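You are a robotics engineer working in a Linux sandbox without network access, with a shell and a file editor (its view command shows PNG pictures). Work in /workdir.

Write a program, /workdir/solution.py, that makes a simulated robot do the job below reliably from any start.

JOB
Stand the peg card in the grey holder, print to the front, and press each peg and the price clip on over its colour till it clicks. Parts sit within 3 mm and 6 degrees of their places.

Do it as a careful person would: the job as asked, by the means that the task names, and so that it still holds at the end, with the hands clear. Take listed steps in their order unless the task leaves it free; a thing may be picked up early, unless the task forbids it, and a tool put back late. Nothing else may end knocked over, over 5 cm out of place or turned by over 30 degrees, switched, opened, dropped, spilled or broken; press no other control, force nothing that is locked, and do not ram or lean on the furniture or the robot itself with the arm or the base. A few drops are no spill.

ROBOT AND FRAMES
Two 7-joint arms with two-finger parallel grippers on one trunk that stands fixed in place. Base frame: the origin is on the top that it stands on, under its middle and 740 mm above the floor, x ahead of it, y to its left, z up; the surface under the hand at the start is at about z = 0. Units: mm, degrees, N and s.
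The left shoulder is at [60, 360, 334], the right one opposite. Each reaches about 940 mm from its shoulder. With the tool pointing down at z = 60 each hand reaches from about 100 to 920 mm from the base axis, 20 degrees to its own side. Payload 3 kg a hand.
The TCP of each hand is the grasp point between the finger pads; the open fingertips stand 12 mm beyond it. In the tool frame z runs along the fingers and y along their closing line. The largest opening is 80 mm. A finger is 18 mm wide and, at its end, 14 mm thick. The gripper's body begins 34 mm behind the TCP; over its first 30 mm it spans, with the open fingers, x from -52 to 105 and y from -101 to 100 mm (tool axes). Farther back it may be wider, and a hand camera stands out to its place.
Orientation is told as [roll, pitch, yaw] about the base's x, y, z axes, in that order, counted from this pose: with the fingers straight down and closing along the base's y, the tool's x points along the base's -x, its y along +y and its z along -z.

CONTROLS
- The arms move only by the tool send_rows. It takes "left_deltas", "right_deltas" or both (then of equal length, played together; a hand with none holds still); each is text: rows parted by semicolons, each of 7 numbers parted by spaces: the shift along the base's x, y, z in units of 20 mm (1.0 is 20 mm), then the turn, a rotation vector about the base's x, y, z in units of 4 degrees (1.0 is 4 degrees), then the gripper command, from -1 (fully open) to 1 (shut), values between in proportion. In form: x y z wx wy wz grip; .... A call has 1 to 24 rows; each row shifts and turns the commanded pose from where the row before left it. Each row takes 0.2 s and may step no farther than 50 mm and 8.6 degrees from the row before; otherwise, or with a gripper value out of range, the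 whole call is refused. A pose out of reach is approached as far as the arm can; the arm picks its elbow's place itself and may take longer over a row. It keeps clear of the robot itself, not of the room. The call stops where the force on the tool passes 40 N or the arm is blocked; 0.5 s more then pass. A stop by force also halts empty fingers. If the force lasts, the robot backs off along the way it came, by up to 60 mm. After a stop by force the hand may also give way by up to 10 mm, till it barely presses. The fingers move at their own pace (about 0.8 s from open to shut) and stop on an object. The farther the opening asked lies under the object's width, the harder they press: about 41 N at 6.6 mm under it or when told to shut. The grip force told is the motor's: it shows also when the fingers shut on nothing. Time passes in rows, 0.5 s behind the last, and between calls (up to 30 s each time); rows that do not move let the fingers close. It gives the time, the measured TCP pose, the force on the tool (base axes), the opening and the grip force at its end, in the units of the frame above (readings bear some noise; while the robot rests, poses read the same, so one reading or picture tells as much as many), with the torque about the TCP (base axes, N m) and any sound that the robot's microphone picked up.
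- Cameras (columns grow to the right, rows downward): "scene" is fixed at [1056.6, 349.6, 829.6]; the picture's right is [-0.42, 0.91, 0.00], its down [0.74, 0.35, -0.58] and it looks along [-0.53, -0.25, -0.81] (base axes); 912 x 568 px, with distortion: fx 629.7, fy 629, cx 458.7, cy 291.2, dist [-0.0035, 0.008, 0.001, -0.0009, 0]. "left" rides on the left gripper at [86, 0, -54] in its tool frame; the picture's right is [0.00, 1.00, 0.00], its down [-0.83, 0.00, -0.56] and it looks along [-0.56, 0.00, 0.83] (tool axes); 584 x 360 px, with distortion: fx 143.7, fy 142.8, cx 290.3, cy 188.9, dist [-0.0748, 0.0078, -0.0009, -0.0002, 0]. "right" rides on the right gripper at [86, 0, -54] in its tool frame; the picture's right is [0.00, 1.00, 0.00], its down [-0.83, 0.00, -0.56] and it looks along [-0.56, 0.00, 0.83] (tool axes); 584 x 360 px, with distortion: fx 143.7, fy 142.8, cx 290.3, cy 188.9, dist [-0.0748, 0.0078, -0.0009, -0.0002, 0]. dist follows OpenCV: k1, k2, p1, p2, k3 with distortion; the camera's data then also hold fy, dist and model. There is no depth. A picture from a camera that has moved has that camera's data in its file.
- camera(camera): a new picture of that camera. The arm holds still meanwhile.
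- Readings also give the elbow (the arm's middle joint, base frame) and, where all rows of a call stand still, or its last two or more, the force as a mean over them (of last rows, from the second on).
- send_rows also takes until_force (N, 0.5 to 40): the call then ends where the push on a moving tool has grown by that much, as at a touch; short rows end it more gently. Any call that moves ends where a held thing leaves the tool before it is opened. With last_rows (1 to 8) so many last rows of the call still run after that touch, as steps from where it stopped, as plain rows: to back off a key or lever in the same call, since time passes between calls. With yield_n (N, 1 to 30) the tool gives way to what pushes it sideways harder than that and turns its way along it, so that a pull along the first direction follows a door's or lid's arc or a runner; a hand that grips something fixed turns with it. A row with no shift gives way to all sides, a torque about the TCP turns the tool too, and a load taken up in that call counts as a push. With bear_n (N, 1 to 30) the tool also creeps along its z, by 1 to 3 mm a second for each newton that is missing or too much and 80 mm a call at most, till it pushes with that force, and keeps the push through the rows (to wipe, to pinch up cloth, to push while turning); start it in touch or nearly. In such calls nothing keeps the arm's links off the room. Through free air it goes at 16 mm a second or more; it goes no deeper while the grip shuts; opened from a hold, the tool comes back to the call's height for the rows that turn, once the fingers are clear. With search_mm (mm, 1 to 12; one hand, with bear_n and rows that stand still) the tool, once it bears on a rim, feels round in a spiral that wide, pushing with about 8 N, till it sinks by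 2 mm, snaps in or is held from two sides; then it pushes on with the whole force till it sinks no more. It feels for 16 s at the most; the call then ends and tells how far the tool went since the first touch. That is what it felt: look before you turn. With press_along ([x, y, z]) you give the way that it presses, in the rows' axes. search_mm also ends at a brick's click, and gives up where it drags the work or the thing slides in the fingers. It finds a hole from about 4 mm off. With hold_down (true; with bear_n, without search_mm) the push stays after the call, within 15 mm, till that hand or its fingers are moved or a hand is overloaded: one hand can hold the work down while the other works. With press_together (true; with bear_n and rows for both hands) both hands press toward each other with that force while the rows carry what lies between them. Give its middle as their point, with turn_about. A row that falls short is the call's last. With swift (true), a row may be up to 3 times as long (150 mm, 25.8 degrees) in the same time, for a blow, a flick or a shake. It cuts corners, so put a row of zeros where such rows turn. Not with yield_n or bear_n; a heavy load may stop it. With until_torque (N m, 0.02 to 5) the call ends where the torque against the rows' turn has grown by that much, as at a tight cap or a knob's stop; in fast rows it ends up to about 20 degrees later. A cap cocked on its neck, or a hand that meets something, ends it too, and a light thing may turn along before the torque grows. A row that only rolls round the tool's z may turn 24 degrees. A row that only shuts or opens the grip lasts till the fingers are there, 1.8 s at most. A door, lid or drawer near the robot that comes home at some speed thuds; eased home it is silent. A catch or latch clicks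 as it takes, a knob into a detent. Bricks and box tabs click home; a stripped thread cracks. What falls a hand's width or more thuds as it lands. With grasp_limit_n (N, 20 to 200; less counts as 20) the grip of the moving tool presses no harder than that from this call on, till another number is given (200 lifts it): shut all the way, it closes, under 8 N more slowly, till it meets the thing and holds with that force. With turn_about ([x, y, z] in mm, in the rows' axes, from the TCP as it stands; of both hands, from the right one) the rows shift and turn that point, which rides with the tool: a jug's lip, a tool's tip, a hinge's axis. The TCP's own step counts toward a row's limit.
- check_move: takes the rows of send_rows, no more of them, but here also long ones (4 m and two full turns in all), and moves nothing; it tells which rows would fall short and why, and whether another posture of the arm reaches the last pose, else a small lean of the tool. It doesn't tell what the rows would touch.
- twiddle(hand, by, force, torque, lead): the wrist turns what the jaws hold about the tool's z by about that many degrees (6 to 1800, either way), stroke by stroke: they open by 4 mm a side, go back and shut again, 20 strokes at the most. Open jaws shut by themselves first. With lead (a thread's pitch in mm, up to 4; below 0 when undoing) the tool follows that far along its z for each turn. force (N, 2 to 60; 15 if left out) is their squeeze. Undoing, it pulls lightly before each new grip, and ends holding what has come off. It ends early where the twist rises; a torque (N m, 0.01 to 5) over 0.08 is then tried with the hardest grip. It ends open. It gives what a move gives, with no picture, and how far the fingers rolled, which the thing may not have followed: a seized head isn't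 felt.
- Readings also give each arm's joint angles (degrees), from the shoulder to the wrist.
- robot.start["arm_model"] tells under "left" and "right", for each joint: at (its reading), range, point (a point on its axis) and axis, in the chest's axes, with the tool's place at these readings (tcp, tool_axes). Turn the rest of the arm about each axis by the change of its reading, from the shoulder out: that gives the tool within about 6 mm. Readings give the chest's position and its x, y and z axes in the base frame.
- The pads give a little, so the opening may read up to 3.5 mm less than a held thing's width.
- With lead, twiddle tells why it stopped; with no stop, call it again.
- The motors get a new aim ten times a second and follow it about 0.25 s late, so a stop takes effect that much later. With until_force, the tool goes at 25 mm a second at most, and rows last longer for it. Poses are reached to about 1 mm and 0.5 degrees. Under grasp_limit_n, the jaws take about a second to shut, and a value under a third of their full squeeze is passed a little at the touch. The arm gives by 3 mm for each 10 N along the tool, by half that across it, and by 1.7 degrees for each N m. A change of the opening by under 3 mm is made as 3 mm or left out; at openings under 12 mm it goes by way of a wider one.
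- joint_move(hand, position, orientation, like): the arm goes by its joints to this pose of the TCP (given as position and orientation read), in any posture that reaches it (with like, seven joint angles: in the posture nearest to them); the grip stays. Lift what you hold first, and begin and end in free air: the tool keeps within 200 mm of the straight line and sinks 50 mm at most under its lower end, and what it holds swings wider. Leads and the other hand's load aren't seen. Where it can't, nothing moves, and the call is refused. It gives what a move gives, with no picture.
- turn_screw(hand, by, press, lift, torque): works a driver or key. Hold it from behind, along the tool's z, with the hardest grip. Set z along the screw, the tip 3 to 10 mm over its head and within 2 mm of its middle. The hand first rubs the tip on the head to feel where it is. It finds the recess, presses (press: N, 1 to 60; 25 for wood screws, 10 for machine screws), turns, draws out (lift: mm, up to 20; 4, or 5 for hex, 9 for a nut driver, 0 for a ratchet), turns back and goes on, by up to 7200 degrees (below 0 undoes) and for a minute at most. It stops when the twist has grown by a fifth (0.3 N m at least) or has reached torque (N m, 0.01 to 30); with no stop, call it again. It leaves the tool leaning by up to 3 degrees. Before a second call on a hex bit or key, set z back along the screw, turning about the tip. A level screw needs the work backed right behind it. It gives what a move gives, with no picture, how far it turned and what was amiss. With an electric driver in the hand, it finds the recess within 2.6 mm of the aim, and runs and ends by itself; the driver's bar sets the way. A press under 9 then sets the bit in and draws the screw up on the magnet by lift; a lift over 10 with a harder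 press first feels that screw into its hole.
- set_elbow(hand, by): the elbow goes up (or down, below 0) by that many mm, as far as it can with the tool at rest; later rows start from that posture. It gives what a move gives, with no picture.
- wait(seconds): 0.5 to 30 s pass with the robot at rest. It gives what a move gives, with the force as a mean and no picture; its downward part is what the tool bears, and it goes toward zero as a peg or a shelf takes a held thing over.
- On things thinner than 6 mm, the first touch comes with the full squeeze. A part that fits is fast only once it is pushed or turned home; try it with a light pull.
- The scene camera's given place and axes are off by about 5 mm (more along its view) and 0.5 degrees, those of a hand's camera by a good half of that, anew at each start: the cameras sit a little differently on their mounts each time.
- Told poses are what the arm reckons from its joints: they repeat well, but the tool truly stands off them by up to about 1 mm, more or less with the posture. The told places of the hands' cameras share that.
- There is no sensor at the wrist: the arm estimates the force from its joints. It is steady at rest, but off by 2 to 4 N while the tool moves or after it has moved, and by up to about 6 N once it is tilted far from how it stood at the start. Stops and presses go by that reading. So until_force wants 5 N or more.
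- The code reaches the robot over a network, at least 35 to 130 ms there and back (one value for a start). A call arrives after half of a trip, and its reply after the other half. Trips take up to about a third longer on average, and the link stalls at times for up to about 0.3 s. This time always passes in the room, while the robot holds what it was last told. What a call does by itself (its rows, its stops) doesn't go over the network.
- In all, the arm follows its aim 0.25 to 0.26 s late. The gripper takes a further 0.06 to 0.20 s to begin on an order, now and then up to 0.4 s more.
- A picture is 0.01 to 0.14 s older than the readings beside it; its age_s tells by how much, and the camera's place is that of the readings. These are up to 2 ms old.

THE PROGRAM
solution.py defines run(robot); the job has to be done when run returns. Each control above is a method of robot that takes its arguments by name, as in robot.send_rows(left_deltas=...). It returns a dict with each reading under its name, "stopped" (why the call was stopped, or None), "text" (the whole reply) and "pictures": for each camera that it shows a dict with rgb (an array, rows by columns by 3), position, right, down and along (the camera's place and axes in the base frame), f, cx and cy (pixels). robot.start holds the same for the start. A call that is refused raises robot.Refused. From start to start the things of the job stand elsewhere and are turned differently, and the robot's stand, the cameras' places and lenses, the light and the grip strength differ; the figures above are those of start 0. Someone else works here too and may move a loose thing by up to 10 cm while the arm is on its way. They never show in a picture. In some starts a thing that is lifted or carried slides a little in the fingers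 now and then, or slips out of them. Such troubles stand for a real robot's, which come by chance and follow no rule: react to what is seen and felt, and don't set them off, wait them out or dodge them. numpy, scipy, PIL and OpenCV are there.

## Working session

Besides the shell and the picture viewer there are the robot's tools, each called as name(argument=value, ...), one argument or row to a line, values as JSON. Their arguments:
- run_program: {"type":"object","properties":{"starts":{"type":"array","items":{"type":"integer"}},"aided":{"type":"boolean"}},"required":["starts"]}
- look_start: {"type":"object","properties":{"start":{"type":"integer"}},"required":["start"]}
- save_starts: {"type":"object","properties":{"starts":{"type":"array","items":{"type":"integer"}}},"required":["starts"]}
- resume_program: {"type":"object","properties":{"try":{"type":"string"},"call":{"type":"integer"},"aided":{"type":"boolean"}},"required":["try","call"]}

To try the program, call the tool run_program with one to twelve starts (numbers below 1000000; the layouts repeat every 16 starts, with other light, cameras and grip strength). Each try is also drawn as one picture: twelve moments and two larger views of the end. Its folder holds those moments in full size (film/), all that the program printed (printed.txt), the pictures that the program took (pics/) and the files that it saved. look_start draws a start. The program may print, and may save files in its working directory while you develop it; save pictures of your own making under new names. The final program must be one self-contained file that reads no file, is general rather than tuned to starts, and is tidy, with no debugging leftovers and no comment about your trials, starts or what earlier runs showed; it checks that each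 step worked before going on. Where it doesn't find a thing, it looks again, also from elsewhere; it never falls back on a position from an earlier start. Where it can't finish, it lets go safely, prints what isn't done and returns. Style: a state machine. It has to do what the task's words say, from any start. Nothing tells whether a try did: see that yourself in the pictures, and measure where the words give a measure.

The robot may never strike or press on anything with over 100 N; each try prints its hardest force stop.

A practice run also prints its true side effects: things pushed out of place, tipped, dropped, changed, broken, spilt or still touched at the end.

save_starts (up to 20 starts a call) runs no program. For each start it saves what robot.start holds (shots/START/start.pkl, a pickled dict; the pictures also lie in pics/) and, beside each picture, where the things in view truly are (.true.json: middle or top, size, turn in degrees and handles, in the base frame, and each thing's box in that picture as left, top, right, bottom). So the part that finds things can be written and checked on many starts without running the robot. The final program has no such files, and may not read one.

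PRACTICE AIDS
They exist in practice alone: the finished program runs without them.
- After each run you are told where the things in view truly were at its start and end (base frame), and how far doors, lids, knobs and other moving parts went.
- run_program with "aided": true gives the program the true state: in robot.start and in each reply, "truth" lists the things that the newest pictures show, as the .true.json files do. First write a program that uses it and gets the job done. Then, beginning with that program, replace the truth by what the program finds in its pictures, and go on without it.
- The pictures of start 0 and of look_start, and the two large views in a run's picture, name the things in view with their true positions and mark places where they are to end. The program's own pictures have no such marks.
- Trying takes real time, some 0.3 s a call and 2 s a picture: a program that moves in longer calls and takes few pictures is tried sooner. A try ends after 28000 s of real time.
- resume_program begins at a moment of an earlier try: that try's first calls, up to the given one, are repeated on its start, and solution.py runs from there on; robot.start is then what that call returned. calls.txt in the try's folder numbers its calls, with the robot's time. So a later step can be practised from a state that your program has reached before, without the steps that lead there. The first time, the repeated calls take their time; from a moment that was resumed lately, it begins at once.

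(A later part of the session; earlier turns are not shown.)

```bash
cd /workdir && cat src/45_scene.py src/50_arm.py
```

```text
WIDE_SEARCH = (20, 14, 10, 6, 4, 3, 2.5, 2.5)
WELL_SEEN, PARTLY_SEEN = .62, .3        # shares of a thing's edges that are found
STANDING = (2, 1, .5, 3, .1, .3)        # play of the card in the holder
LEANING = (.3, .2, 0, 3, 0, .15)


def colour_votes(pictures, colour, points):
    """The mean vote of the pictures for a colour, over the last but one axis of points."""
    votes = voters = 0
    for picture in pictures:
        pixels = picture.project(points)
        shown = picture.shows(pixels)
        votes = votes + (shown * picture.read(picture.colours[colour], pixels)).sum(-1)
        voters = voters + shown.sum(-1)
    return votes / np.maximum(voters, 1)


def gap_between(a, b):
    """The least distance from the points of one thing to the box round another."""
    points, (low, high) = apply(inverse(b.T) @ a.T, a.shape.cloud), b.shape.bounds.T
    return np.linalg.norm(points - np.clip(points, low, high), axis=1).min()


def new_part(colour, T):
    return Thing('price clip' if colour == CLIP_COLOUR else f'{colour} peg', part_shape(colour), T, colour)


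class Scene:
    """What is known of the things on the table."""

    def __init__(self):
        self.holder = self.card = self.rest = self.leaflet = None
        self.bar_colours = []
        self.rails = []
        self.waiting = []       # parts that are not on the card
        self.mounted = {}       # parts on the card, by their bar

    def things(self, *but):
        known = [self.holder, self.card, self.rest, self.leaflet,
                 *self.rails, *self.waiting, *self.mounted.values()]
        return [thing for thing in known if thing and thing not in but]

    @property
    def card_seat(self):
        return self.holder.T @ shift(z=HOLDER_FLOOR)

    @property
    def upright_card(self):
        """The card can lean and slide a little in the holder. This is its pose without the lean."""
        return self.card_seat @ shift((inverse(self.card_seat) @ self.card.T)[0, 3])

    def seat(self, bar, like=None):
        """The place of a part on the card; with like, the way round that is nearer to that pose."""
        T = self.card.T @ shift(BAR_PLACES[bar], 0, CARD_EDGE - slot_depth(self.bar_colours[bar]))
        return T if like is None else facing_like(T, like)

    def seats(self, bar):
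        """A peg may sit either way round; the clip shows its price to the front."""
        turns = (0,) if self.bar_colours[bar] == CLIP_COLOUR else (0, 180)
        return [self.seat(bar) @ pose(yaw=turn) for turn in turns]

    def survey(self, pictures, card_stands):
        """Find all things in pictures that one hand took from several places."""
        if card_stands:
            if self.place_standing_card(pictures) < PARTLY_SEEN:
                raise Trouble('the card is not seen in the holder')
            fit(pictures, {self.card: STANDING}, self.things(), WIDE_SEARCH[2:], calibrate=True)
        else:
            self.find_holder_and_card(pictures)
        plan = Plan(pictures)
        self.find_leaflet(plan)
        self.find_waiting_parts(plan)
        plain = [self.card, *self.rails, *self.waiting] + [self.holder] * (not self.card_in_holder)
        fit(pictures, dict.fromkeys(plain, NEARLY_KNOWN), self.things(), (2, 2), calibrate=True)

    @property
    def card_in_holder(self):
        return distance(self.card.T, self.card_seat) < 12

    def find_holder_and_card(self, pictures):
        plan = Plan(pictures)
        holders = plan.search(HOLDER_PROBES, range(-90, 90, 3), .35)
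        cards = plan.search(CARD_PROBES, range(0, 360, 3), .2)
        if not ((holders or self.holder) and cards):
            raise Trouble('the holder or the card is not in sight')
        holder, T = self.holder or Thing('holder', holder_shape(), holders[0]), cards[0] @ shift(z=REST_FLOOR)
        for _ in range(2):
            bars = apply(T, [[(x, -1.5, z) for z in (65, 80, 95)] for x in BAR_PLACES[:-1]])
            votes = np.array([colour_votes(pictures, colour, bars) for colour in PEG_COLOURS])
            colours = [PEG_COLOURS[i] for i in votes.argmax(0)] + [CLIP_COLOUR]
            card = Thing('card', card_shape(colours), T)
            unknown = [card] if self.holder else [card, holder]
            seen = fit(pictures, dict.fromkeys(unknown, ON_TABLE), [holder], WIDE_SEARCH, calibrate=True)
            T = card.T
        if min(seen.values()) < WELL_SEEN:
            raise Trouble('the holder or the card is not seen clearly')
        self.holder, self.card, self.bar_colours = holder, card, colours
        holder.T, card.riders = facing_like(holder.T, T), self.mounted.values()
        if not (self.rest and self.card_in_holder):
            self.rest = Thing('card rest', rest_shape(), T @ shift(z=-REST_FLOOR))

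    def place_standing_card(self, pictures, play=STANDING):
        """Gives the share of the card, with the parts on it, that is seen standing in the holder."""
        guesses = [self.card.T] + [self.upright_card @ pose(roll=lean) for lean in (0, 3, -3)]
        return best_fit(pictures, self.card, guesses, play, self.things(), (8, 5, 3, 2, 2), .8)

    def place_mounted_part(self, pictures, bar):
        """Gives the share of a part that is seen on the card, at or near its seat."""
        part = self.mounted[bar]
        crotch = shift(z=slot_depth(part.colour))
        guesses = [part.T] + [self.seat(bar, part.T) @ crotch @ pose((x, 0, z), 0, tilt) @ inverse(crotch)
                              for x in (0, 6, -6) for tilt in (0, 10, -10) for z in (0, 8, 16)]
        return best_fit(pictures, part, guesses, (4, .5, 4, .5, 5, .5), self.things(), (5, 4, 3, 2, 2), .78)

    def find_leaflet(self, plan):
        front = round(yaw_of(self.holder.T))
        behind = (plan.cells - self.holder.T[:2, 3]) @ self.holder.T[:2, 1] > 30
        guesses = plan.search(LEAFLET_PROBES, range(front - 39, front + 40, 3), .1, 3, 40, ~behind)
        if guesses:
            self.leaflet = Thing('leaflet', leaflet_shape(), guesses[0])
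            best_fit(plan.pictures, self.leaflet, guesses, ON_TABLE, self.things(), (30, 30) + WIDE_SEARCH)

    def find_waiting_parts(self, plan):
        self.rails, self.waiting = [], []
        barred = plan.near(self.rest, 20) | plan.near(self.card, 20)
        for T in plan.search(RAIL_PROBES, range(-90, 90, 3), .4, 4, 60, barred):
            self.try_rail(plan.pictures, 220, [T], PEG_COLOURS)
        for T in plan.search(CLIP_PROBES, range(-90, 90, 15), .3, 2, 40, barred):
            self.try_rail(plan.pictures, 60, [T @ pose(yaw=yaw) for yaw in range(0, 180, 30)], [CLIP_COLOUR])

    def try_rail(self, pictures, length, guesses, colours):
        """Keep the guess at a rail that the pictures bear out best, with the parts on it."""
        best, best_score = None, 0
        for T in guesses:
            rail = Thing('rail', rail_shape(length), T)
            fit(pictures, {rail: ON_TABLE}, self.things(), WIDE_SEARCH)
            rail.T = facing_like(rail.T, self.holder.T)
            if any(gap_between(rail, other) == 0 for other in self.rails):
                continue
            parts = self.parts_on(rail, pictures, colours)
            seen = fit(pictures, dict.fromkeys([rail] + parts, NEARLY_KNOWN), self.things(), (4, 3, 2))
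            parts = [part for part in parts if seen[part] > .5]
            score = sum(seen[thing] for thing in [rail] + parts)
            if seen[rail] > WELL_SEEN and score > best_score:
                best, best_score = (rail, parts), score
        if best:
            self.rails.append(best[0])
            self.waiting += best[1]

    @staticmethod
    def parts_on(rail, pictures, colours):
        xs = np.arange(*rail.shape.bounds[0] + (5, -5))
        scores = []
        for colour in colours:
            half, _, top = part_shape(colour).bounds[:, 1]
            inside, beside = (
                colour_votes(pictures, colour, apply(rail.T, [
                    [(x + dx, 0, RAIL_FLOOR + top - dz) for dx in offsets for dz in (5, 15, 25)] for x in xs]))
                for offsets in (spread(half - 2, 3), spread(half + 10, 2)))
            scores.append(inside - .3 * beside)
        scores, parts = np.array(scores), []
        while scores.max() > .35:
            colour, at = np.unravel_index(scores.argmax(), scores.shape)
            parts.append(new_part(colours[colour], rail.T @ shift(xs[at], 0, RAIL_FLOOR)))
            scores[:, np.abs(xs - xs[at]) < 26] = 0
        return parts


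# ---------------------------------------------------------------- arms

ROW_SHIFT, ROW_TURN, CALL_ROWS = 44.0, 7.8, 24
ARM_GIVE = 0.3          # mm for each N along the tool
WRIST = (88.0, 0.0, 207.0)      # the forearm's end in the wrist's frame
WRIST_RANGE = (200.0, 708.0)    # its distance from the shoulder
ROLL_RANGE = 160.0


class Trouble(Exception):
    """A step did not go as planned."""


def step_between(A, B):
    """The shift and the rotation vector, in the base's axes, that lead from A to B."""
    return B[:3, 3] - A[:3, 3], to_twist(B @ inverse(A))[3:]


def stepped(T, move, turn):
    return from_twist(np.r_[T[:3, 3] + move, turn]) @ shift(*-T[:3, 3]) @ T


def line(A, B, step=ROW_SHIFT):
    """The poses after A on the straight way to B."""
    move, turn = step_between(A, B)
    count = int(max(np.linalg.norm(move) / step, np.linalg.norm(turn) / ROW_TURN)) + 1
    return [stepped(A, part * move, part * turn) for part in np.arange(1, count + 1) / count]


class Arm:
    """One arm with its hand and camera. Both arms share the newest readings."""

    def __init__(self, robot, name, readings):
        self.robot, self.name, self.readings = robot, name, readings
        self.shoulder = np.add(readings['chest position'], readings['arm_model'][name]['point'][1])
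        self.side = np.sign(self.shoulder[1])
        self.asked_opening = self.opening
        self.mount = np.zeros(6)
        self.heard = ''
        self.held = None
        self.strain = np.zeros(6)       # by how much the commanded pose leads the hand

    def reading(self, key):
        return self.readings[f'{self.name}_{key}']

    @property
    def T(self):
        return pose(self.reading('position'), *self.reading('orientation')[::-1])

    @property
    def opening(self):
        return self.reading('gripper_width')

    @property
    def force(self):
        return np.array(self.reading('ft_force'))

    @property
    def holds(self):
        return self.held is not None and abs(self.opening - self.held.width) < 2.5

    @property
    def calibrated(self):
        return self.mount.any()

    def to_polar(self, T):
        """Bearing and range from the shoulder, height, the wrist's roll, and two leans."""
        x, y, _ = T[:3, 3] - self.shoulder
        bearing = np.degrees(np.arctan2(y, x))
        yaw = np.degrees(np.arctan2(T[1, 0] - T[0, 1], T[0, 0] + T[1, 1]))
        lean = to_twist(pose(yaw=-yaw) @ T)[3:5]
        return np.r_[bearing, np.hypot(x, y), T[2, 3], wrap(yaw - bearing + 45 * self.side), lean]

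    def from_polar(self, bearing, radius, z, roll, *lean):
        return (pose((*self.shoulder[:2], z), bearing) @ pose((radius, 0, 0), roll - 45 * self.side)
                @ from_twist(np.r_[0, 0, 0, lean, 0]))

    def swing(self, A, B):
        """The poses after A on an arc round the shoulder to B, within the wrist's range."""
        a, b = self.to_polar(A), self.to_polar(B)
        bearing, radius, z, roll, *lean = b - a
        length = np.linalg.norm([np.radians(bearing) * max(a[1], b[1]), radius, z])
        turn = abs(bearing + roll) + np.linalg.norm(lean)
        count = int(max(length / ROW_SHIFT, turn / ROW_TURN)) + 1
        return [self.from_polar(*q) for q in np.linspace(a, b, count + 1)[1:]]

    def from_other_shoulder(self, T):
        return (T[:3, 3] - self.shoulder * (1, -1, 1)) * (1, 1, 0)

    def roll_to(self, T):
        return abs(self.to_polar(T)[3] - self.to_polar(self.T)[3])

    def wrist_frame(self, T):
        """The hand's frame, rolled till its x points toward the shoulder."""
        x, y, _ = apply(inverse(T), self.shoulder)
        return T @ pose(yaw=np.degrees(np.arctan2(y, x)))

    def spans(self, T):
        """Whether the arm's lengths and the wrist's roll allow this pose."""
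        stretch = np.linalg.norm(apply(self.wrist_frame(T), WRIST) - self.shoulder)
        return WRIST_RANGE[0] < stretch < WRIST_RANGE[1] and abs(self.to_polar(T)[3]) < ROLL_RANGE

    def rows(self, poses):
        """The rows that lead from the first pose through the others, as a named argument."""
        grip = np.clip(1 - self.asked_opening / 40, -1, 1)
        steps = [step_between(A, B) for A, B in zip(poses, poses[1:])]
        text = '; '.join(' '.join(f'{v:.5f}' for v in (*move / 20, *turn / 4, grip)) for move, turn in steps)
        return {f'{self.name}_deltas': text}

    def can_follow(self, legs):
        """Ask the robot whether the legs, each a list of poses, are in reach one after another."""
        for stride in itertools.count(1):
            poses = [T for leg in legs for T in leg[::-stride][::-1]]
            if len(poses) <= CALL_ROWS:
                break
        try:
            return 'fall short' not in self.robot.check_move(**self.rows([self.T] + poses))['text']
        except self.robot.Refused:
            return False

    def follow(self, poses, **options):
        """Move through the poses. Gives why the move was stopped, or None."""
        poses, self.heard = [self.T] + poses, ''
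        for i in range(0, len(poses) - 1, CALL_ROWS):
            reply = self.robot.send_rows(**self.rows(poses[i:i + CALL_ROWS + 1]), **options)
            self.readings.update(reply)
            self.heard += str(reply.get('heard') or '')
            if self.held:
                self.held.thing.T = self.T @ inverse(self.held.T)
            if reply['stopped']:
                return reply['stopped']
        return None

    def travel(self, poses):
        stopped = self.follow(poses)
        if stopped or distance(self.T, poses[-1]) > 12:
            raise Trouble(f'the {self.name} hand did not arrive: {stopped or "out of reach"}')

    def reposture(self, goal, joints):
        """Go by the joints, high above the table, which also untwists the arm."""
        orientation = Rotation.from_matrix(goal[:3, :3]).as_euler('xyz', degrees=True)
        try:
            self.readings.update(self.robot.joint_move(
                hand=self.name, position=goal[:3, 3].tolist(), orientation=orientation.tolist(), like=joints))
        except self.robot.Refused:
            self.travel(self.swing(self.T, goal))

    def move(self, goal, step=ROW_SHIFT, **options):
        return self.follow(line(self.T, goal, step), **options)

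    def settle(self, goal, within=.8):
        """Make a short move in free air, and correct it if the hand is not quite there."""
        for _ in range(2):
            move, turn = step_between(self.T, goal)
            if max(np.linalg.norm(move), np.linalg.norm(turn)) > within and self.move(goal, 8):
                raise Trouble(f'the {self.name} hand was stopped')

    def push(self, goal):
        """Move a few mm against a load, under which the arm gives way."""
        stopped = self.move(goal, 3)
        self.strain = (self.strain + np.concatenate(step_between(self.T, goal))) * (not stopped)
        return stopped

    def relax(self):
        """Take the load off that pushing has built up, and stay in place."""
        self.move(stepped(self.T, *-self.strain.reshape(2, 3)), 4)
        self.strain = np.zeros(6)

    def set_opening(self, width):
        self.asked_opening = width
        self.move(self.T)

    def look(self):
        data = self.robot.camera(camera=self.name)['pictures'][self.name]
        return Picture(data, self.mount, self.T, self.opening)
```

```bash
cd /workdir && cat src/60_planner.py
```

```text
# ---------------------------------------------------------------- planning the moves

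TRAVEL_GAP, WORK_GAP = 14.0, 1.5    # kept from all things in free travel, and close to the work
SHOULDER_ROOM = 300.0               # a raised hand stays this far from the other arm's shoulder
HOVER = 32.0
WRIST_BOX = np.array([((0, 145), (-85, 85), (152, 270))])


def clearance(poses, boxes, things):
    """The least gap, up to 30 mm, from the boxes at these poses to the things and the table."""
    cloud = np.vstack([np.empty((0, 3))] + [apply(thing.T, thing.shape.cloud) for thing in things])
    corners = np.array([corner for box in boxes for corner in itertools.product(*box)])
    least = 30.0
    for T in poses:
        placed = apply(T, corners)
        low, high = placed.min(0), placed.max(0)
        near = cloud[cloud[:, 2] > low[2] - least]
        near = apply(inverse(T), near[((near > low - least) & (near < high + least)).all(1)])[:, None]
        gaps = np.linalg.norm(near - np.clip(near, boxes[..., 0], boxes[..., 1]), axis=2)
        least = min(low[2], gaps.min(initial=least))
    return least


@dataclass
class Grasp:
    """A way to hold a thing: T is the hand's pose in the thing's frame."""
    thing: Thing
    T: np.ndarray
    width: float
    opening: float
    cost: float = 0.0

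    @property
    def hand(self):
        return self.thing.T @ self.T


def card_grasps(card):
    return [Grasp(card, pose((0, 0, 88), turn, lean), 3.0, 36.0, abs(lean))
            for turn in (0, 180) for lean in (0, 8)]


def head_grasps(part):
    """Grasps from above: by the broad sides, or else by the very top of the other two."""
    half_length, half_width, top = part.shape.bounds[:, 1]
    grasps = []
    for turn, lean in itertools.product((0, 180), (0, 10, -10, 18, -18, 25, -25, 32, 39, 46)):
        cost = abs(lean) + 4 * (lean < 0)
        grasps += [Grasp(part, pose((0, 0, top - 8 + max(lean - 25, 0) / 3), turn, lean), 2 * half_width, 2 * half_width + 16, cost),
                   Grasp(part, pose((0, 0, top + 3.5), turn + 90, lean), 2 * half_length, 2 * half_length + 12,
                         cost + 70)]
    return grasps


def waist_grasps(part):
    _, half_width, top = part.shape.bounds[:, 1]
    return [Grasp(part, pose((0, 0, top - 25), turn), 2 * half_width, 2 * half_width + 16) for turn in (0, 180)]


class Planner:
    """Finds and follows ways for the hands that keep clear of the things in the scene."""

    def __init__(self, scene):
        self.scene = scene

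    def gap(self, arm, poses, opening, ignore=()):
        """The least gap on a way, for the hand, the wrist behind it, and what it holds."""
        held = arm.held
        things = self.scene.things(held and held.thing, *ignore)
        poses = poses[:1] + [T for A, B in zip(poses, poses[1:]) for T in line(A, B, 9)]
        bodies = [(poses, hand_boxes(opening)), (map(arm.wrist_frame, poses), WRIST_BOX)]
        if held:
            bodies.append(([T @ inverse(held.T) for T in poses], held.thing.shape.bounds[None]))
        return min(clearance(*body, things) for body in bodies)

    def gates(self, arm, T, z, opening):
        """Poses at height z that the hand can rise to from T in a straight line."""
        away = arm.from_other_shoulder(T)
        missing = SHOULDER_ROOM - np.linalg.norm(away)
        gates = [at_height(T, max(z, T[2, 3]))]
        if missing > 0:
            ways = [apply(pose(yaw=turn), unit(away)) * missing * (1 + abs(turn) / 140)
                    for turn in np.array([-35, 0, -70, 35, 70]) * arm.side]
            gates = [shift(*way) @ gates[0] for way in ways] + gates
        least = min(5.0, self.gap(arm, [T], opening)) - .5
        return [gate for gate in gates if arm.spans(gate) and self.gap(arm, [T, gate], opening) > least]

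    def routes(self, arm, goal, opening):
        """Ways to the goal, the lowest first: up, round the shoulder, and down."""
        start = arm.T
        low, high = sorted((start[2, 3], goal[2, 3]))
        for z in np.r_[high + np.array([0, 25, 50, 80, 120, 170, 230]), evenly(high, low, 60)[1:]]:
            for up, down in itertools.product(self.gates(arm, start, z, opening)[:2],
                                              self.gates(arm, goal, z, opening)[:2]):
                arc = arm.swing(up, down)
                if all(map(arm.spans, arc)) and self.gap(arm, [up] + arc, opening) > TRAVEL_GAP:
                    yield line(start, up, 36), arc, line(down, goal, 30)

    def way(self, arm, goal, opening=None, beyond=()):
        """The poses of a route that the robot says it can follow, and go on from; or None."""
        for legs in itertools.islice(self.routes(arm, goal, opening or arm.opening), 2):
            if arm.can_follow([*legs, *([T] for T in beyond)]):
                return [T for leg in legs for T in leg + leg[-1:] * (len(leg) > 1)]
        return None

    def go(self, arm, goals):
        """Travel to the first of the goals that can be reached, and give it."""
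        for goal in filter(arm.spans, goals):
            poses = self.way(arm, goal)
            if poses:
                arm.travel(poses)
                return goal
        raise Trouble(f'the {arm.name} hand has no free way')

    def view(self, arm, T):
        """Take a picture from this pose, or from one near it that is in reach."""
        bearing, radius, z, roll, *lean = arm.to_polar(T)
        roll = np.clip(roll, 10 - ROLL_RANGE, ROLL_RANGE - 10)
        self.go(arm, [arm.from_polar(bearing + aside * arm.side, np.clip(radius, 300, 740), z + up, roll, *lean)
                      for up in (0, 50) for aside in (0, 10, -10)])
        return arm.look()
```

```bash
cd /workdir && cat src/70_job.py
```

```text
# ---------------------------------------------------------------- the job

SURVEY_VIEWS = ((280, 150, 0), (400, 190, 90), (620, 150, 90), (730, 130, 180))     # ahead, to the front, yaw
SURVEY_HEIGHT = 310.0
LOW_PARK = (400, 470, [-30, 0, 127, 0, 83, 0])      # range, height, and the joints after the first
HIGH_PARK = (380, 720, [-10, 0, 72, 0, 118, 0])
PLACE_ERROR, TURN_ERROR, LEAN_ERROR = 2.5, 4.5, 1.3
HARDEST_PRESS = 33.0
HALF_ON = 11.0          # this far short of its seat a part already stays upright
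MOST_TROUBLES = 8       # in a row, with no step done between them
MOST_TRIES, MOST_REGRIPS = 5, 3


def misplacement(thing, place):
    """How far the middle of a thing is off its place, as a share of what is accepted."""
    middle = shift(*thing.shape.bounds.mean(1))
    twist = to_twist(inverse(place @ middle) @ thing.T @ middle)
    return max(np.linalg.norm(twist[:3]) / PLACE_ERROR, np.linalg.norm(twist[3:]) / TURN_ERROR)


class Job:
    """The state machine. Each state does one step, checks it, and gives the next state."""

    def __init__(self, robot):
        readings = dict(robot.start)
        self.robot = robot
        self.arms = [Arm(robot, name, readings) for name in ('left', 'right')]
        self.arm = self.front_arm = self.back_arm = None
        self.scene = Scene()
        self.planner = Planner(self.scene)
        self.card_stands = False
        self.bar = None                 # the colour bar that is being served
        self.clicked = set()
        self.troubles = 0
        self.tries, self.regrips = Counter(), Counter()
        self.tried_grasps = []

    def run(self):
        state = self.begin
        while state:
            note('STATE', state.__name__, self.bar)
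            try:
                state = state()
            except (Trouble, self.robot.Refused) as trouble:
                print(f'{state.__name__}: {trouble}')
                note('TROUBLE', trouble)
                self.troubles += 1
                self.tries[self.bar] += 1
                state = self.recover if self.troubles <= MOST_TROUBLES else self.finish

    # ------------------------------------------------------------ states

    def begin(self):
        """The arm on the side that the print faces does most of the work."""
        hands = {arm.name: (arm.T, arm.opening) for arm in self.arms}
        pictures = [Picture(data, np.zeros(6), *hands.get(name, ()))
                    for name, data in self.robot.start['pictures'].items()]
        cards = Plan(pictures).search(CARD_PROBES, range(0, 360, 4), -1)
        self.front_arm, self.back_arm = sorted(self.arms, key=lambda arm: arm.side * cards[0][1, 1])
        self.arm = self.front_arm
        for arm in self.arms:
            if arm.T[2, 3] < SURVEY_HEIGHT:
                arm.move(at_height(arm.T, SURVEY_HEIGHT))
        return self.survey

    def survey(self):
        scene, side = self.scene, self.front_arm.side
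        self.work_with(self.arm if self.card_stands else self.front_arm)
        places = [pose((x + 15 * self.troubles, side * y, SURVEY_HEIGHT), -side * yaw) for x, y, yaw in SURVEY_VIEWS]
        scene.survey([self.planner.view(self.arm, T) for T in places], self.card_stands)
        note('survey', self.arm.mount, [(p.name, p.T[:2, 3].round(1).tolist()) for p in scene.things()])
        if self.card_stands:
            return self.take_part
        return self.check_card if scene.card_in_holder else self.take_card

    def take_card(self):
        """A hand sees a card that it holds only edge on, so one carries while the other watches."""
        scene, before = self.scene, self.scene.card.T
        self.planner.go(self.front_arm, [scene.holder.T @ pose((x, -205, 230), 90, -25) for x in (0, 50, -50)])
        self.arm = self.back_arm
        grasp = self.approach(card_grasps(scene.card), HOVER + 20)
        seen = fit([self.front_arm.look()], dict.fromkeys((scene.card, scene.holder), NEARLY_KNOWN),
                   scene.things(), (3, 2, 2))
        note('rest', *seen.values(), to_twist(inverse(before) @ scene.card.T))
        if seen[scene.card] < WELL_SEEN or distance(before, scene.card.T) > 4:
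            raise Trouble('the card is not where it was')
        self.grip(grasp, 30)
        return self.stand_card

    def stand_card(self):
        arm, seat = self.arm, self.scene.card_seat
        self.planner.go(arm, [raised(seat @ arm.held.T, 45)])
        for _ in range(5):
            if (self.watch_card(30) < (.6, 1.5, 3)).all():
                break
            arm.move(raised(seat @ arm.held.T, 30), 8)
        for height in (12, -1.5):
            arm.move(raised(seat @ arm.held.T, height), 3, until_force=7)
            if self.watch_card(max(height, 0))[2] > 3:
                raise Trouble('the card does not go into the holder')
        self.release(HOVER + 20)
        return self.check_card

    def check_card(self):
        scene = self.scene
        self.work_with(self.front_arm)
        seen = scene.place_standing_card(self.front_views(-75, 75))
        note('card', seen, to_twist(inverse(scene.card_seat) @ scene.card.T))
        if seen < WELL_SEEN or distance(scene.card.T, scene.card_seat) > 4:
            raise Trouble('the card does not stand in the holder')
        self.card_stands, self.troubles = True, 0
        return self.take_part

    def take_part(self):
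        scene = self.scene
        bare = [bar for bar in range(len(BAR_PLACES)) if bar not in scene.mounted and self.tries[bar] < MOST_TRIES]
        if not bare:
            return self.inspect
        for self.bar, arm, grasp in self.options(bare):
            self.park_other(arm, grasp.hand)
            if way := self.way_to(arm, grasp, HOVER):
                break
        else:
            self.bar = bare[0]
            raise Trouble(f'no {scene.bar_colours[self.bar]} part is in sight and in reach')
        self.arm = arm
        if not arm.calibrated:
            return self.survey
        arm.asked_opening = grasp.opening
        arm.travel(way)
        part, before = grasp.thing, grasp.thing.T
        seen = fit([arm.look()], {part: (4, 4, 0, 0, 0, 1)}, scene.things())
        note('hover', part.name, round(seen[part], 2), to_twist(inverse(before) @ part.T), to_twist(grasp.T))
        if seen[part] < WELL_SEEN or distance(before, part.T) > 4:
            self.tried_grasps.append(grasp.hand)
            raise Trouble(f'the {part.name} is not where it was')
        self.grip(grasp, HOVER)
        return self.slide_on

    def slide_on(self):
        """Carry the part over its bar, line it up with the card as that leans, and lower it."""
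        arm, scene, held = self.arm, self.scene, self.arm.held
        part, depth = held.thing, slot_depth(held.thing.colour)
        seats = sorted(scene.seats(self.bar),
                       key=lambda seat: 30 * self.shortfall(arm, seat, held) + arm.roll_to(seat @ held.T))
        self.planner.go(arm, [raised(seat @ held.T, depth + 25) for seat in seats])
        for _ in range(3):
            picture = arm.look()
            self.watch_part(picture)
            seen = scene.place_standing_card([picture], LEANING)
            note('lean', round(seen, 2), to_twist(inverse(scene.card_seat) @ scene.card.T))
            if seen < PARTLY_SEEN:
                raise Trouble('the card is not seen under the hand')
            seat = scene.seat(self.bar, part.T)
            aside = np.linalg.norm((inverse(seat) @ part.T)[:2, 3])
            arm.settle(seat @ shift(z=depth + 13) @ held.T)
            if aside < 4:
                break
        arm.move(seat @ shift(z=depth - 14) @ held.T, 5, until_force=7)
        note('slid', (inverse(seat) @ part.T)[:3, 3] - (0, 0, depth))
        if part.T[2, 3] > seat[2, 3] + depth - 8 or not arm.holds:
            raise Trouble(f'the {part.name} does not slide on')
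        return self.press_on

    def press_on(self):
        """Set the card upright by the part, and press that straight down."""
        arm, scene, held = self.arm, self.scene, self.arm.held
        part, height = held.thing, arm.T[2, 3]
        scene.card.move_to(scene.upright_card)
        seat = scene.seat(self.bar, part.T)
        arm.settle(at_height(seat @ held.T, height), 1.5)
        heard = self.press(seat @ held.T, min(self.shortfall(arm, seat, held), HALF_ON))
        heard += self.release(HOVER + 18)
        if part in scene.waiting:
            scene.waiting.remove(part)
            scene.mounted[self.bar] = part
        if heard.rfind('snap') > heard.rfind('pop'):
            self.clicked.add(self.bar)
            self.troubles = 0
        elif 'pop' in heard:
            self.clicked.discard(self.bar)
        if self.bar in self.clicked:
            part.T = seat
        elif self.regrips[self.bar] < MOST_REGRIPS:
            return self.regrip
        return self.take_part

    def regrip(self):
        """Take a part that sits on the card anew, lower down and by its broad sides."""
        part = self.scene.mounted[self.bar]
        self.regrips[self.bar] += 1
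        self.work_with(self.front_arm)
        self.check_parts(self.front_views(BAR_PLACES[self.bar] - 25, BAR_PLACES[self.bar] + 25), [self.bar])
        self.grip(self.approach(waist_grasps(part), HOVER + 18), 0)
        return self.press_on

    def inspect(self):
        scene = self.scene
        self.work_with(self.front_arm)
        self.check_parts(self.front_views(-90, 0, 90), list(scene.mounted))
        wrong = self.wrong_bars()
        if abs(to_twist(inverse(scene.card_seat) @ scene.card.T)[3]) > LEAN_ERROR:
            wrong += sorted(scene.mounted, key=lambda bar: abs(BAR_PLACES[bar]))[:1]
        note('wrong', wrong, to_twist(inverse(scene.card_seat) @ scene.card.T))
        for self.bar in wrong:
            if self.regrips[self.bar] < MOST_REGRIPS:
                return self.regrip
        return self.finish

    def recover(self):
        arm, scene = self.arm, self.scene
        self.robot.camera(camera='scene')  # DEV
        if arm.holds and arm.held.thing not in scene.mounted.values():
            arm.move(raised(arm.T, 35), 15)
            return self.stand_card if arm.held.thing is scene.card else self.slide_on
        arm.held = None
        arm.set_opening(max(arm.opening, 28))
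        if arm.T[2, 3] < SURVEY_HEIGHT:
            arm.move(raised(arm.T, 40), 15)
        return self.survey

    def finish(self):
        scene = self.scene
        for arm in self.arms:
            with suppress(Trouble, self.robot.Refused):
                self.park(arm)
        if not self.card_stands:
            print('Not done: the card does not stand in the holder, and no part is on it.')
        else:
            for bar, colour in enumerate(scene.bar_colours):
                if bar not in scene.mounted or bar in self.wrong_bars():
                    print(f'Not done: no part sits clicked and straight over bar {bar + 1} ({colour}).')

    # ------------------------------------------------------------ steps that several states share

    def work_with(self, arm):
        self.arm = arm
        self.park_other(arm)

    def park_other(self, arm, target=None):
        other, = (each for each in self.arms if each is not arm)
        self.park(other, target)

    def park(self, arm, target=None):
        """Raise an arm out of the way. Its shoulder is slimmest toward where it points."""
        bearing, (radius, z, joints) = 0.0, HIGH_PARK if arm is self.front_arm else LOW_PARK
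        if target is not None and arm.to_polar(target)[1] < SHOULDER_ROOM:
            bearing, (radius, z, joints) = float(arm.to_polar(target)[0]), HIGH_PARK
        goal = arm.from_polar(bearing, radius, z, 45 * arm.side, 0, 0)
        if distance(arm.T, goal) > 60:
            if arm.T[2, 3] < 380:
                now, _, _, roll, *_ = arm.to_polar(arm.T)
                self.planner.go(arm, [arm.from_polar(now * part, 450, 420, roll * .8, 0, 0) for part in (.7, 0)])
            arm.reposture(goal, [-bearing, *joints])

    def options(self, bars):
        """Ways to fetch a part for one bar after another, the easiest first."""
        for bar in bars:
            ways = [(arm, grasp) for part in self.scene.waiting if part.colour == self.scene.bar_colours[bar]
                    for grasp in head_grasps(part) for arm in self.arms if arm.spans(grasp.hand)]
            for arm, grasp in sorted(ways, key=lambda way: self.effort(*way)):
                if self.has_room(arm, grasp, HOVER) and any(
                        self.shortfall(arm, seat, grasp) <= HALF_ON for seat in self.scene.seats(bar)):
                    yield bar, arm, grasp

    def effort(self, arm, grasp):
        failures = sum(np.abs(to_twist(inverse(T) @ grasp.hand)).max() < 5 for T in self.tried_grasps)
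        return (grasp.cost + arm.roll_to(grasp.hand) / 60 + 25 * (arm is not self.arm)
                + 10 * (arm is not self.front_arm) + 60 * failures)

    def has_room(self, arm, grasp, hover):
        way = [raised(grasp.hand, hover), grasp.hand]
        return self.planner.gap(arm, way, grasp.opening, [grasp.thing]) > WORK_GAP + 1

    def way_to(self, arm, grasp, hover):
        """A way to over the grasp, if the hand can go down from there with some reach to spare."""
        spare = shift(*-5 * unit(arm.from_other_shoulder(grasp.hand))) @ raised(grasp.hand, -3)
        return self.planner.way(arm, raised(grasp.hand, hover), max(grasp.opening, arm.opening), [grasp.hand, spare])

    def approach(self, grasps, hover):
        """Bring the hand over the best of the grasps, and give that."""
        arm = self.arm
        for grasp in sorted(grasps, key=lambda grasp: self.effort(arm, grasp)):
            if arm.spans(grasp.hand) and self.has_room(arm, grasp, hover) and (way := self.way_to(arm, grasp, hover)):
                arm.asked_opening = grasp.opening
                arm.travel(way)
                return grasp
        raise Trouble(f'the {grasps[0].thing.name} is out of reach')

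    def shortfall(self, arm, seat, grasp):
        """How far short of its seat a part must be let go, for the hand to keep clear."""
        for height, lowest in ((0, -3), (HALF_ON, HALF_ON)):
            T = raised(seat @ grasp.T, lowest)
            if arm.spans(T) and clearance([T], hand_boxes(grasp.opening), self.scene.things(grasp.thing)) > WORK_GAP:
                return height
        return np.inf

    def watch_card(self, height):
        """Measure how the card lies in the hand. Gives how far its feet are off a place over the seat."""
        arm, scene, card = self.arm, self.scene, self.scene.card
        guesses = [arm.T @ pose((x, 0, 0), 0, pitch) @ inverse(arm.held.T)
                   for pitch in (0, 7, -7, 14, -14) for x in (0, 10, -10)]
        seen = best_fit([self.front_arm.look()], card, guesses, (10, 1, 10, .3, 8, .5), scene.things(),
                        WIDE_SEARCH[1:], .8)
        if seen < WELL_SEEN or not arm.holds:
            raise Trouble('the card is not seen in the hand')
        arm.held.T = inverse(card.T) @ arm.T
        feet = np.array([(-150, 0, 0), (150, 0, 0)])
        miss = apply(inverse(raised(scene.card_seat, height)) @ card.T, feet) - feet
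        note('watch', round(seen, 2), miss.ravel(), to_twist(arm.held.T))
        return np.abs(miss).max(0)

    def watch_part(self, picture):
        """Measure how the part lies in the hand. Its depth shows poorly, so it takes a clear slide to count."""
        arm, held, things = self.arm, self.arm.held, self.scene.things()
        part, expected = held.thing, arm.T @ inverse(held.T)
        closing = np.abs(held.T[:3, 1]).round()
        sliding = np.r_[4 - 3.5 * closing, 6 * closing]
        guesses = [arm.T @ pose((x, 0, z), 0, pitch) @ inverse(held.T)
                   for pitch in (0, 12, -12) for x, z in ((0, 0), (-4, -4), (4, 4))]
        seen = best_fit([picture], part, guesses, sliding, things, (6, 4, 2.5, 1.5, 1.5))
        note('inhand', round(seen, 2), to_twist(inverse(expected @ held.T) @ part.T @ held.T), round(misplacement(part, expected), 2))
        if seen < .5 or not arm.holds:
            raise Trouble(f'the {part.name} is not seen in the hand')
        if misplacement(part, expected) < 1.2:
            part.T = expected
            fit([picture], {part: (.4, .4, .2, 0, 0, 0)}, things, (3, 2, 1.5))
        held.T = inverse(part.T) @ arm.T

    def check_parts(self, pictures, bars):
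        scene = self.scene
        scene.place_standing_card(pictures)
        for bar in bars:
            seen = scene.place_mounted_part(pictures, bar)
            part = scene.mounted[bar]  # DEV
            note('final', bar, bar in self.clicked, round(seen, 2), to_twist(inverse(scene.seat(bar, part.T) @ shift(z=34)) @ part.T @ shift(z=34)))
            if seen < .5:
                self.clicked.discard(bar)
                raise Trouble(f'the {scene.mounted.pop(bar).name} is not on the card')

    def wrong_bars(self):
        return [bar for bar, part in self.scene.mounted.items()
                if bar not in self.clicked or misplacement(part, self.scene.seat(bar, part.T)) > 1]

    def grip(self, grasp, lift):
        arm, name = self.arm, grasp.thing.name
        self.tried_grasps.append(grasp.hand)
        arm.settle(at_height(grasp.hand, arm.T[2, 3] - 8), 1.5)
        if arm.move(grasp.hand, 6, until_force=9) or distance(arm.T, grasp.hand) > 4:
            raise Trouble(f'the fingers do not get down to the {name}')
        arm.settle(grasp.hand, 1.2)
        arm.set_opening(0)
        error = (inverse(grasp.hand) @ arm.T)[:3, 3]
        arm.held = replace(grasp, T=grasp.T @ shift(error[0], 0, error[2]))
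        if not arm.holds:
            raise Trouble(f'the fingers missed the {name}')
        stopped = lift and arm.move(raised(arm.T, lift), 10)
        if stopped or not arm.holds:
            raise Trouble(f'the {name} did not come up')

    def press(self, home, short):
        """Push down, step by step, till the part clicks or is that far short of home. Gives the sounds."""
        arm, heard = self.arm, ''
        for _ in range(25):
            height, spare = arm.T[2, 3] - home[2, 3], HARDEST_PRESS - arm.force[2]
            if height < (short + .7 if short else -3) or spare < 0:
                break
            last = 'snap' in heard
            step = min(2 if last else 3.5, 1 + spare / 3)
            stopped = arm.push(raised(home, max(height - step, short - 1 if short else -5)))
            heard += arm.heard
            if stopped or last:
                break
        note('press', heard, round(arm.T[2, 3] - home[2, 3], 1), round(arm.force[2]))
        arm.relax()
        return heard + arm.heard

    def release(self, rise):
        """Let go and rise. Gives the sounds."""
        arm = self.arm
        opening, arm.held = arm.held.opening, None
        arm.set_opening(opening)
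        heard = arm.heard
        arm.move(raised(arm.T, rise), 16)
        return heard + arm.heard

    def front_views(self, *places):
        return [self.planner.view(self.arm, self.scene.holder.T @ pose((x, -60, 200), 90)) for x in places]


def run(robot):
    Job(robot).run()
```

```bash
cd /workdir && cat dev/build.sh dev/tap.py dev/lib.py dev/ed.py dev/rep.py; ls dev runs; cat dev/e8.py
```

```text
#!/bin/bash
# build.sh final | dev [extra files]
cd /workdir
if [ "$1" = final ]; then cat src/[1-9]*.py | grep -vE '^\s*note\(|# DEV$' > solution.py
else shift; cat src/[1-9]*.py "$@" dev/tap.py > solution.py; fi
python -m py_compile solution.py && wc -l solution.py; rm -rf __pycache__


# ======== dev logging ========
import pickle as _pk, time as _tm, traceback as _tb
class _Tap:
    def __init__(s, robot):
        s._r = robot; s.Refused = robot.Refused; s.start = {k: v for k, v in robot.start.items() if k != 'truth'}
        s.log = [('start', {}, s._strip(robot.start))]; s.n = 0
    def _strip(s, r):
        r = dict(r)
        if r.get('pictures'):
            r['pictures'] = {c: {**p, 'rgb': cv2.imencode('.png', p['rgb'])[1].tobytes()} for c, p in r['pictures'].items()}
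        return r
    def __getattr__(s, name):
        f = getattr(s._r, name)
        def call(**k):
            try: r = f(**k)
            except s.Refused as e:
                s.log.append((name, k, {'refused': str(e)})); note('REFUSED', name, str(e)[:200]); raise
            s.log.append((name, k, s._strip(r))); s.n += 1
            if name == 'check_move': note('  #%d check' % s.n, r['text'][:140].replace('\n', ' '))
            elif name == 'camera': note('  #%d camera' % s.n, k['camera'])
            else:
                for h in ('left', 'right'):
                    if h + '_deltas' in k or k.get('hand') == h:
                        note('  #%d t%.0f' % (s.n, r['time_s']), h[0], r[h + '_position'], r[h + '_orientation'], 'F', r[h + '_ft_force'], 'w', r[h + '_gripper_width'], r[h + '_gripper_force'], {a: b for a, b in k.items() if 'deltas' not in a} or '', r.get('heard') or '', (r['stopped'] or '')[:110])
            s.truth = r.get('truth')
            return {k: v for k, v in r.items() if k != 'truth'}
        return call
_notes = []
def note(*a):
    with np.printoptions(precision=2, suppress=True, linewidth=250):
        _notes.append(' '.join(str(x) for x in a))
_run = run
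def run(robot):
    t = _Tap(robot)
    try: _run(t)
    except Exception:
        note(_tb.format_exc()); raise
    finally:
        _pk.dump(t.log, open('calls.pkl', 'wb')); open('notes.txt', 'w').write('\n'.join(_notes) + '\n')
import glob,pickle,sys,time,os,json
_src=''.join(open(f).read() for f in sorted(glob.glob('/workdir/src/[1-9]*.py')))
open('/workdir/dev/all.py','w').write(_src)
def note(*a):
    if os.environ.get('V'): print(*a)
exec(compile(_src,'/workdir/dev/all.py','exec'))
np.set_printoptions(suppress=True,precision=2,linewidth=200)
def calls(run):
    if not os.path.isdir(run): run='/workdir/runs/'+run
    L=pickle.load(open(run+'/calls.pkl','rb'))
    for n,k,r in L:
        for p in (r.get('pictures') or {}).values(): p['rgb']=cv2.imdecode(np.frombuffer(p['rgb'],np.uint8),1)
    return L
def pictures(L,start=False):
    M={}; out=[]; R={}
    for i,(n,k,r) in enumerate(L):
        R.update(r)
        if n=='start' and not start: continue
        for c,p in (r.get('pictures') or {}).items():
            m=M.setdefault(c,np.zeros(6))
            P=Picture(p,m) if c=='scene' else Picture(p,m,pose(R[c+'_position'],*R[c+'_orientation'][::-1]),R[c+'_gripper_width'])
            P.cam=c; P.call=i; P.truth=r.get('truth'); out.append(P)
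    return out
def truths(L):
    T={}
    for n,k,r in L:
        for t in r.get('truth') or []: T[(t['name'],tuple(t['centre']))]=t
    return list(T.values())
def survey_run(s): return '/workdir/runs/%03d_start%d'%(7+s//8,s)
def overlay(P,things,k=2,crop=None,others=None,reach=2):
    im=cv2.resize(np.ascontiguousarray(P.rgb[...,::-1]).clip(0,255).astype(np.uint8),None,fx=k,fy=k,interpolation=cv2.INTER_CUBIC)
    for t in things:
        f=P.edges(t,others or things,reach)
        if f is None: continue
        for p,o,w in zip(P.project(f[0]),f[2],f[4]):
            cv2.circle(im,tuple(np.round(((p+.5)*k-.5)*16).astype(int).tolist()),16,(255,0,255) if abs(o)<1 and w>0 else (0,0,0),-1,cv2.LINE_AA,4)
    if crop is not None: im=im[crop[1]*k:crop[3]*k,crop[0]*k:crop[2]*k]
    return im
def tile(ims,cols,out='/workdir/dev/c1.png'):
    H=max(i.shape[0] for i in ims); W=max(i.shape[1] for i in ims)
    ims=[cv2.copyMakeBorder(i,0,H-i.shape[0],0,W-i.shape[1],0) for i in ims]
    while len(ims)%cols: ims.append(np.zeros_like(ims[0]))
    cv2.imwrite(out,np.vstack([np.hstack(ims[i:i+cols]) for i in range(0,len(ims),cols)]))
def err(t,tr,name,per=180,off=np.eye(4)):
    T=t.T@off
    c=min([q for q in tr if name in q['name']],key=lambda q:np.hypot(*(T[:2,3]-q['centre'][:2])))
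    d=apply(inverse(pose(c['centre'],c['yaw'])),T[:3,3]); return np.r_[d[:2],wrap(yaw_of(T)-c['yaw'],per)].round(1)
def sub(f,a,b,n=1):
    import glob
    f=glob.glob('/workdir/src/%s*'%f)[0]
    s=open(f).read(); assert a in s,(f,a); open(f,'w').write(s.replace(a,b,n))
def between(f,a,b,new):
    """replace from the start of a up to (not including) b; b None = end of file"""
    import glob
    f=glob.glob('/workdir/src/%s*'%f)[0]
    s=open(f).read(); i=s.index(a); j=len(s) if b is None else s.index(b,i); open(f,'w').write(s[:i]+new+s[j:])
"""rep.py RUNPREFIX : summary per try"""
import re,glob,sys,numpy as np
np.set_printoptions(suppress=True,precision=1,linewidth=200)
num=lambda l:np.array([float(v) for v in re.findall(r'-?\d+\.\d*',l)])
for run in sorted(glob.glob('/workdir/runs/%s*'%sys.argv[1]),key=lambda r:int(r.split('start')[1])):
    N=open(run+'/notes.txt').read().split('\n'); G=lambda k:[l for l in N if l.startswith(k)]
    F=np.array([num(l) for l in G('final')][-13:]); s=int(run.split('start')[1])
    print(run[14:],'L%d'%(s%16),'calls',len(G('  #')),'surv',len(G('survey')),'regrip',len(G('STATE regrip')),'clicked',sum('True' in l for l in G('final')[-13:]),
      ('sup %.2f worst %s'%(F[:,0].min(),np.abs(F[:,1:]).max(0))) if len(F) else '','leansup',min([num(l)[0] for l in G('lean')]+[1]),[(l.split(']')[0][7:],float(num(l)[-3])) for l in G('wrong')])
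    for i,l in enumerate(N):
        c=lambda:([m for m in N[:i+1] if m.startswith('  #')] or ['#0'])[-1].split()[0]
        if l.startswith(('TROUBLE','Traceback','REFUSED')): print('    ',c(),l[:170])
        if l.startswith('  #') and re.search(r' (thud|pop)',l): print('    ',c(),re.search(r' (thud|pop)',l)[1])
        if l.startswith('inhand'):
            v=num(l)
            if v[-1]>1.2 or v[0]<.8: print('    ',c(),l[:150])
dev:
all.py
build.sh
c1.png
c2.png
chk.py
crop.py
ctx.sh
dims.py
e1.py
e2.py
e3.py
e4.py
e5.py
e6.py
e7.py
e8.py
ed.py
explib.py
fit3.pkl
fitlib0.py
lib.py
m0.png
m1.png
m2.png
m3.png
mont.py
pol.py
rep.py
src_v1
t.py
t2.py
tap.py
tile.py
vl.py

runs:
002_start3
003_start3
004_start3
005_start0
005_start1
005_start2
005_start4
006_start0
006_start1
006_start14
006_start2
006_start7
006_start8
007_start0
007_start1
007_start2
007_start3
007_start4
007_start5
007_start6
007_start7
008_start10
008_start11
008_start12
008_start13
008_start14
008_start15
008_start8
008_start9
009_start11
009_start3
010_start3
011_start11
012_start11
013_start11
014_start0
014_start1
014_start2
014_start3
014_start4
014_start5
015_start16
015_start17
015_start18
015_start23
015_start24
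015_start28
015_start29
015_start30
016_start100002
016_start200014
016_start300008
016_start400001
016_start500006
016_start600009
016_start700010
016_start800015
017_start32
017_start35
017_start37
017_start43
class Drop(Job):
    n=0
    def options(self,bars):
        return super().options([[0,1,12,2,3,4,5][self.n]])
    def slide_on(self):
        arm,scene,held=self.arm,self.scene,self.arm.held
        rng=np.random.default_rng(int(abs(arm.T[0,3])*100))
        way=None
        for s in scene.seats(self.bar):
            way=way or self.planner.way(arm,raised(s@held.T,slot_depth(held.thing.colour)+25))
        k=int(rng.integers(1,len(way)+1))
        arm.travel(way[:k]); arm.held=None; scene.waiting.remove(held.thing)
        arm.set_opening(36); arm.move(raised(arm.T,30))
        self.n+=1
        if self.n<7: return self.take_part
        self.work_with(self.front_arm); arm=self.arm; side=arm.side
        for x,y,yaw in SURVEY_VIEWS+((620,-40,90),(380,-40,60)):
            self.planner.view(arm,pose((x,side*y,SURVEY_HEIGHT),-side*yaw))
        self.robot.camera(camera='scene')
        if abs(scene.holder.T[0,3]-550)<5 and abs(scene.holder.T[1,3]+100)<5:
            arm.set_opening(20)
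            for lean,yaw,x in ((44,0,570),(55,0,570),(70,0,570),(-25,0,620),(-46,0,620),(-60,0,620)):
                arm.travel(line(arm.T,pose((x,-330,170),yaw,lean)))
                arm.move(pose((x,-330,90),yaw,lean),20)
                arm.move(pose((x,-330,8),yaw,lean),2,until_force=6)
                note('TOUCH',lean,arm.T[2,3],arm.force)
                arm.move(at_height(arm.T,170))
        return None
def run(robot): Drop(robot).run()
```

View /workdir/start0/pics/000_scene.png

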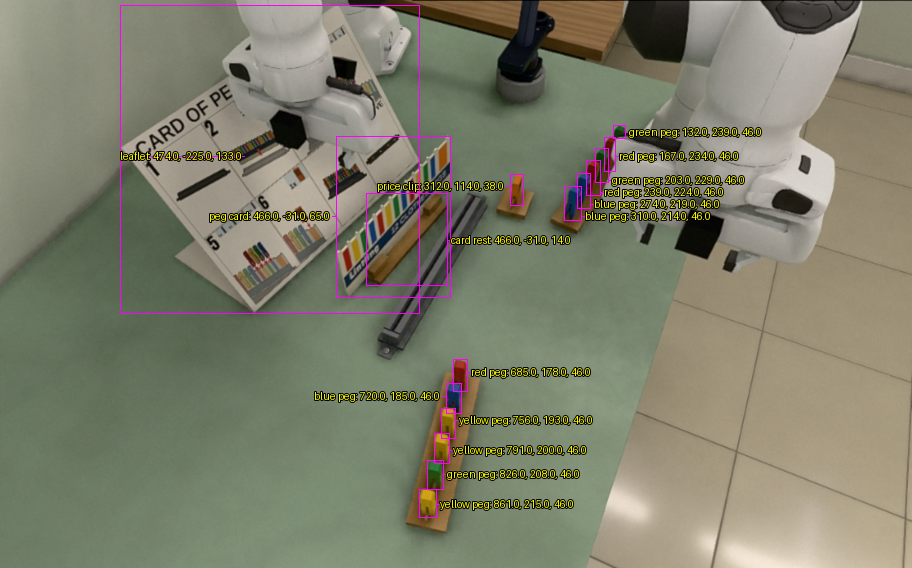

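```bash
cd /workdir && python dev/rep.py 016
```

```text
016_start100002 L2 calls 801 surv 6 regrip 2 clicked 12 sup 0.84 worst [ 1.1  0.5 10.2  0.3  3.2  0.2] leansup 0.65 [('', 0.3)]
     #33 TROUBLE the card does not go into the holder
     #65 inhand 1.0 [-1.46  0.33  2.53  0.    0.85  0.  ] 1.26
     #162 inhand 1.0 [-1.37 -0.13  2.94  0.    0.21 -0.  ] 1.31
     #218 inhand 1.0 [  0.47  -0.     0.56  -0.   -13.05   0.  ] 3.05
     #436 inhand 1.0 [ 3.71  0.38 -2.79 -0.    1.55 -0.  ] 1.56
     #575 TROUBLE no yellow part is in sight and in reach
     #626 TROUBLE no yellow part is in sight and in reach
     #675 TROUBLE no yellow part is in sight and in reach
     #724 TROUBLE no yellow part is in sight and in reach
     #775 TROUBLE no yellow part is in sight and in reach
016_start200014 L14 calls 414 surv 1 regrip 1 clicked 13 sup 0.82 worst [0.7 0.4 0.5 0.2 1.3 0.1] leansup 0.76 [('', 0.31)]
     #314 TROUBLE the left hand has no free way
     #372 inhand 1.0 [ 2.47  0.07 -2.19 -0.    5.97  0.  ] 1.33
016_start300008 L8 calls 770 surv 6 regrip 3 clicked 12 sup 0.77 worst [ 0.6  0.5 12.   0.2  2.   0.2] leansup 0.81 [('', -0.21)]
     #55 inhand 1.0 [-2.84  0.48  3.    0.   -0.4  -0.  ] 1.62
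     #556 TROUBLE no yellow part is in sight and in reach
     #603 TROUBLE no yellow part is in sight and in reach
     #650 TROUBLE no yellow part is in sight and in reach
     #697 TROUBLE no yellow part is in sight and in reach
     #744 TROUBLE no yellow part is in sight and in reach
016_start400001 L1 calls 423 surv 2 regrip 0 clicked 13 sup 0.86 worst [1.1 0.5 0.5 0.4 1.6 0.3] leansup 0.66 [('', -0.03)]
     #153 inhand 1.0 [-3.09 -0.63  2.87 -0.   -0.46 -0.  ] 1.65
     #348 inhand 0.9 [ 4.85 -0.37 -3.29 -0.    1.01 -0.  ] 2.22
016_start500006 L6 calls 402 surv 1 regrip 0 clicked 0  leansup 0.7 []
     #32 TROUBLE the card does not go into the holder
     #338 inhand 1.0 [ 3.89 -0.   -3.87  0.    1.08  0.  ] 2.01
     #341 TROUBLE the blue peg does not slide on
     #348 TROUBLE the blue peg does not slide on
     #355 TROUBLE the blue peg does not slide on
     #362 TROUBLE the blue peg does not slide on
     #369 TROUBLE the blue peg does not slide on
     #376 TROUBLE the blue peg does not slide on
     #384 TROUBLE the blue peg does not slide on
     #392 TROUBLE the blue peg does not slide on
     #399 TROUBLE the blue peg does not slide on
     #401 REFUSED joint_move it found no way there; nothing moved
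016_start600009 L9 calls 406 surv 1 regrip 1 clicked 13 sup 0.81 worst [0.7 0.7 0.7 0.4 1.9 0.2] leansup 0.83 [('', 0.12)]
     #56 inhand 1.0 [-2.31 -0.09  2.56 -0.    0.36 -0.  ] 1.42
     #207 inhand 1.0 [-0.94  0.19  3.85  0.    1.28  0.  ] 1.66
     #335 inhand 1.0 [ 4.07 -0.29 -3.04 -0.    1.68 -0.  ] 1.81
     #362 inhand 1.0 [ 3.7   0.1  -2.99 -0.    5.42 -0.  ] 1.44
016_start700010 L10 calls 386 surv 1 regrip 0 clicked 13 sup 0.80 worst [0.7 0.4 0.4 0.3 2.1 0.2] leansup 0.88 [('', 0.13)]
016_start800015 L15 calls 387 surv 1 regrip 0 clicked 13 sup 0.83 worst [0.7 0.3 0.2 0.3 1.3 0.3] leansup 0.78 [('', 0.19)]
```

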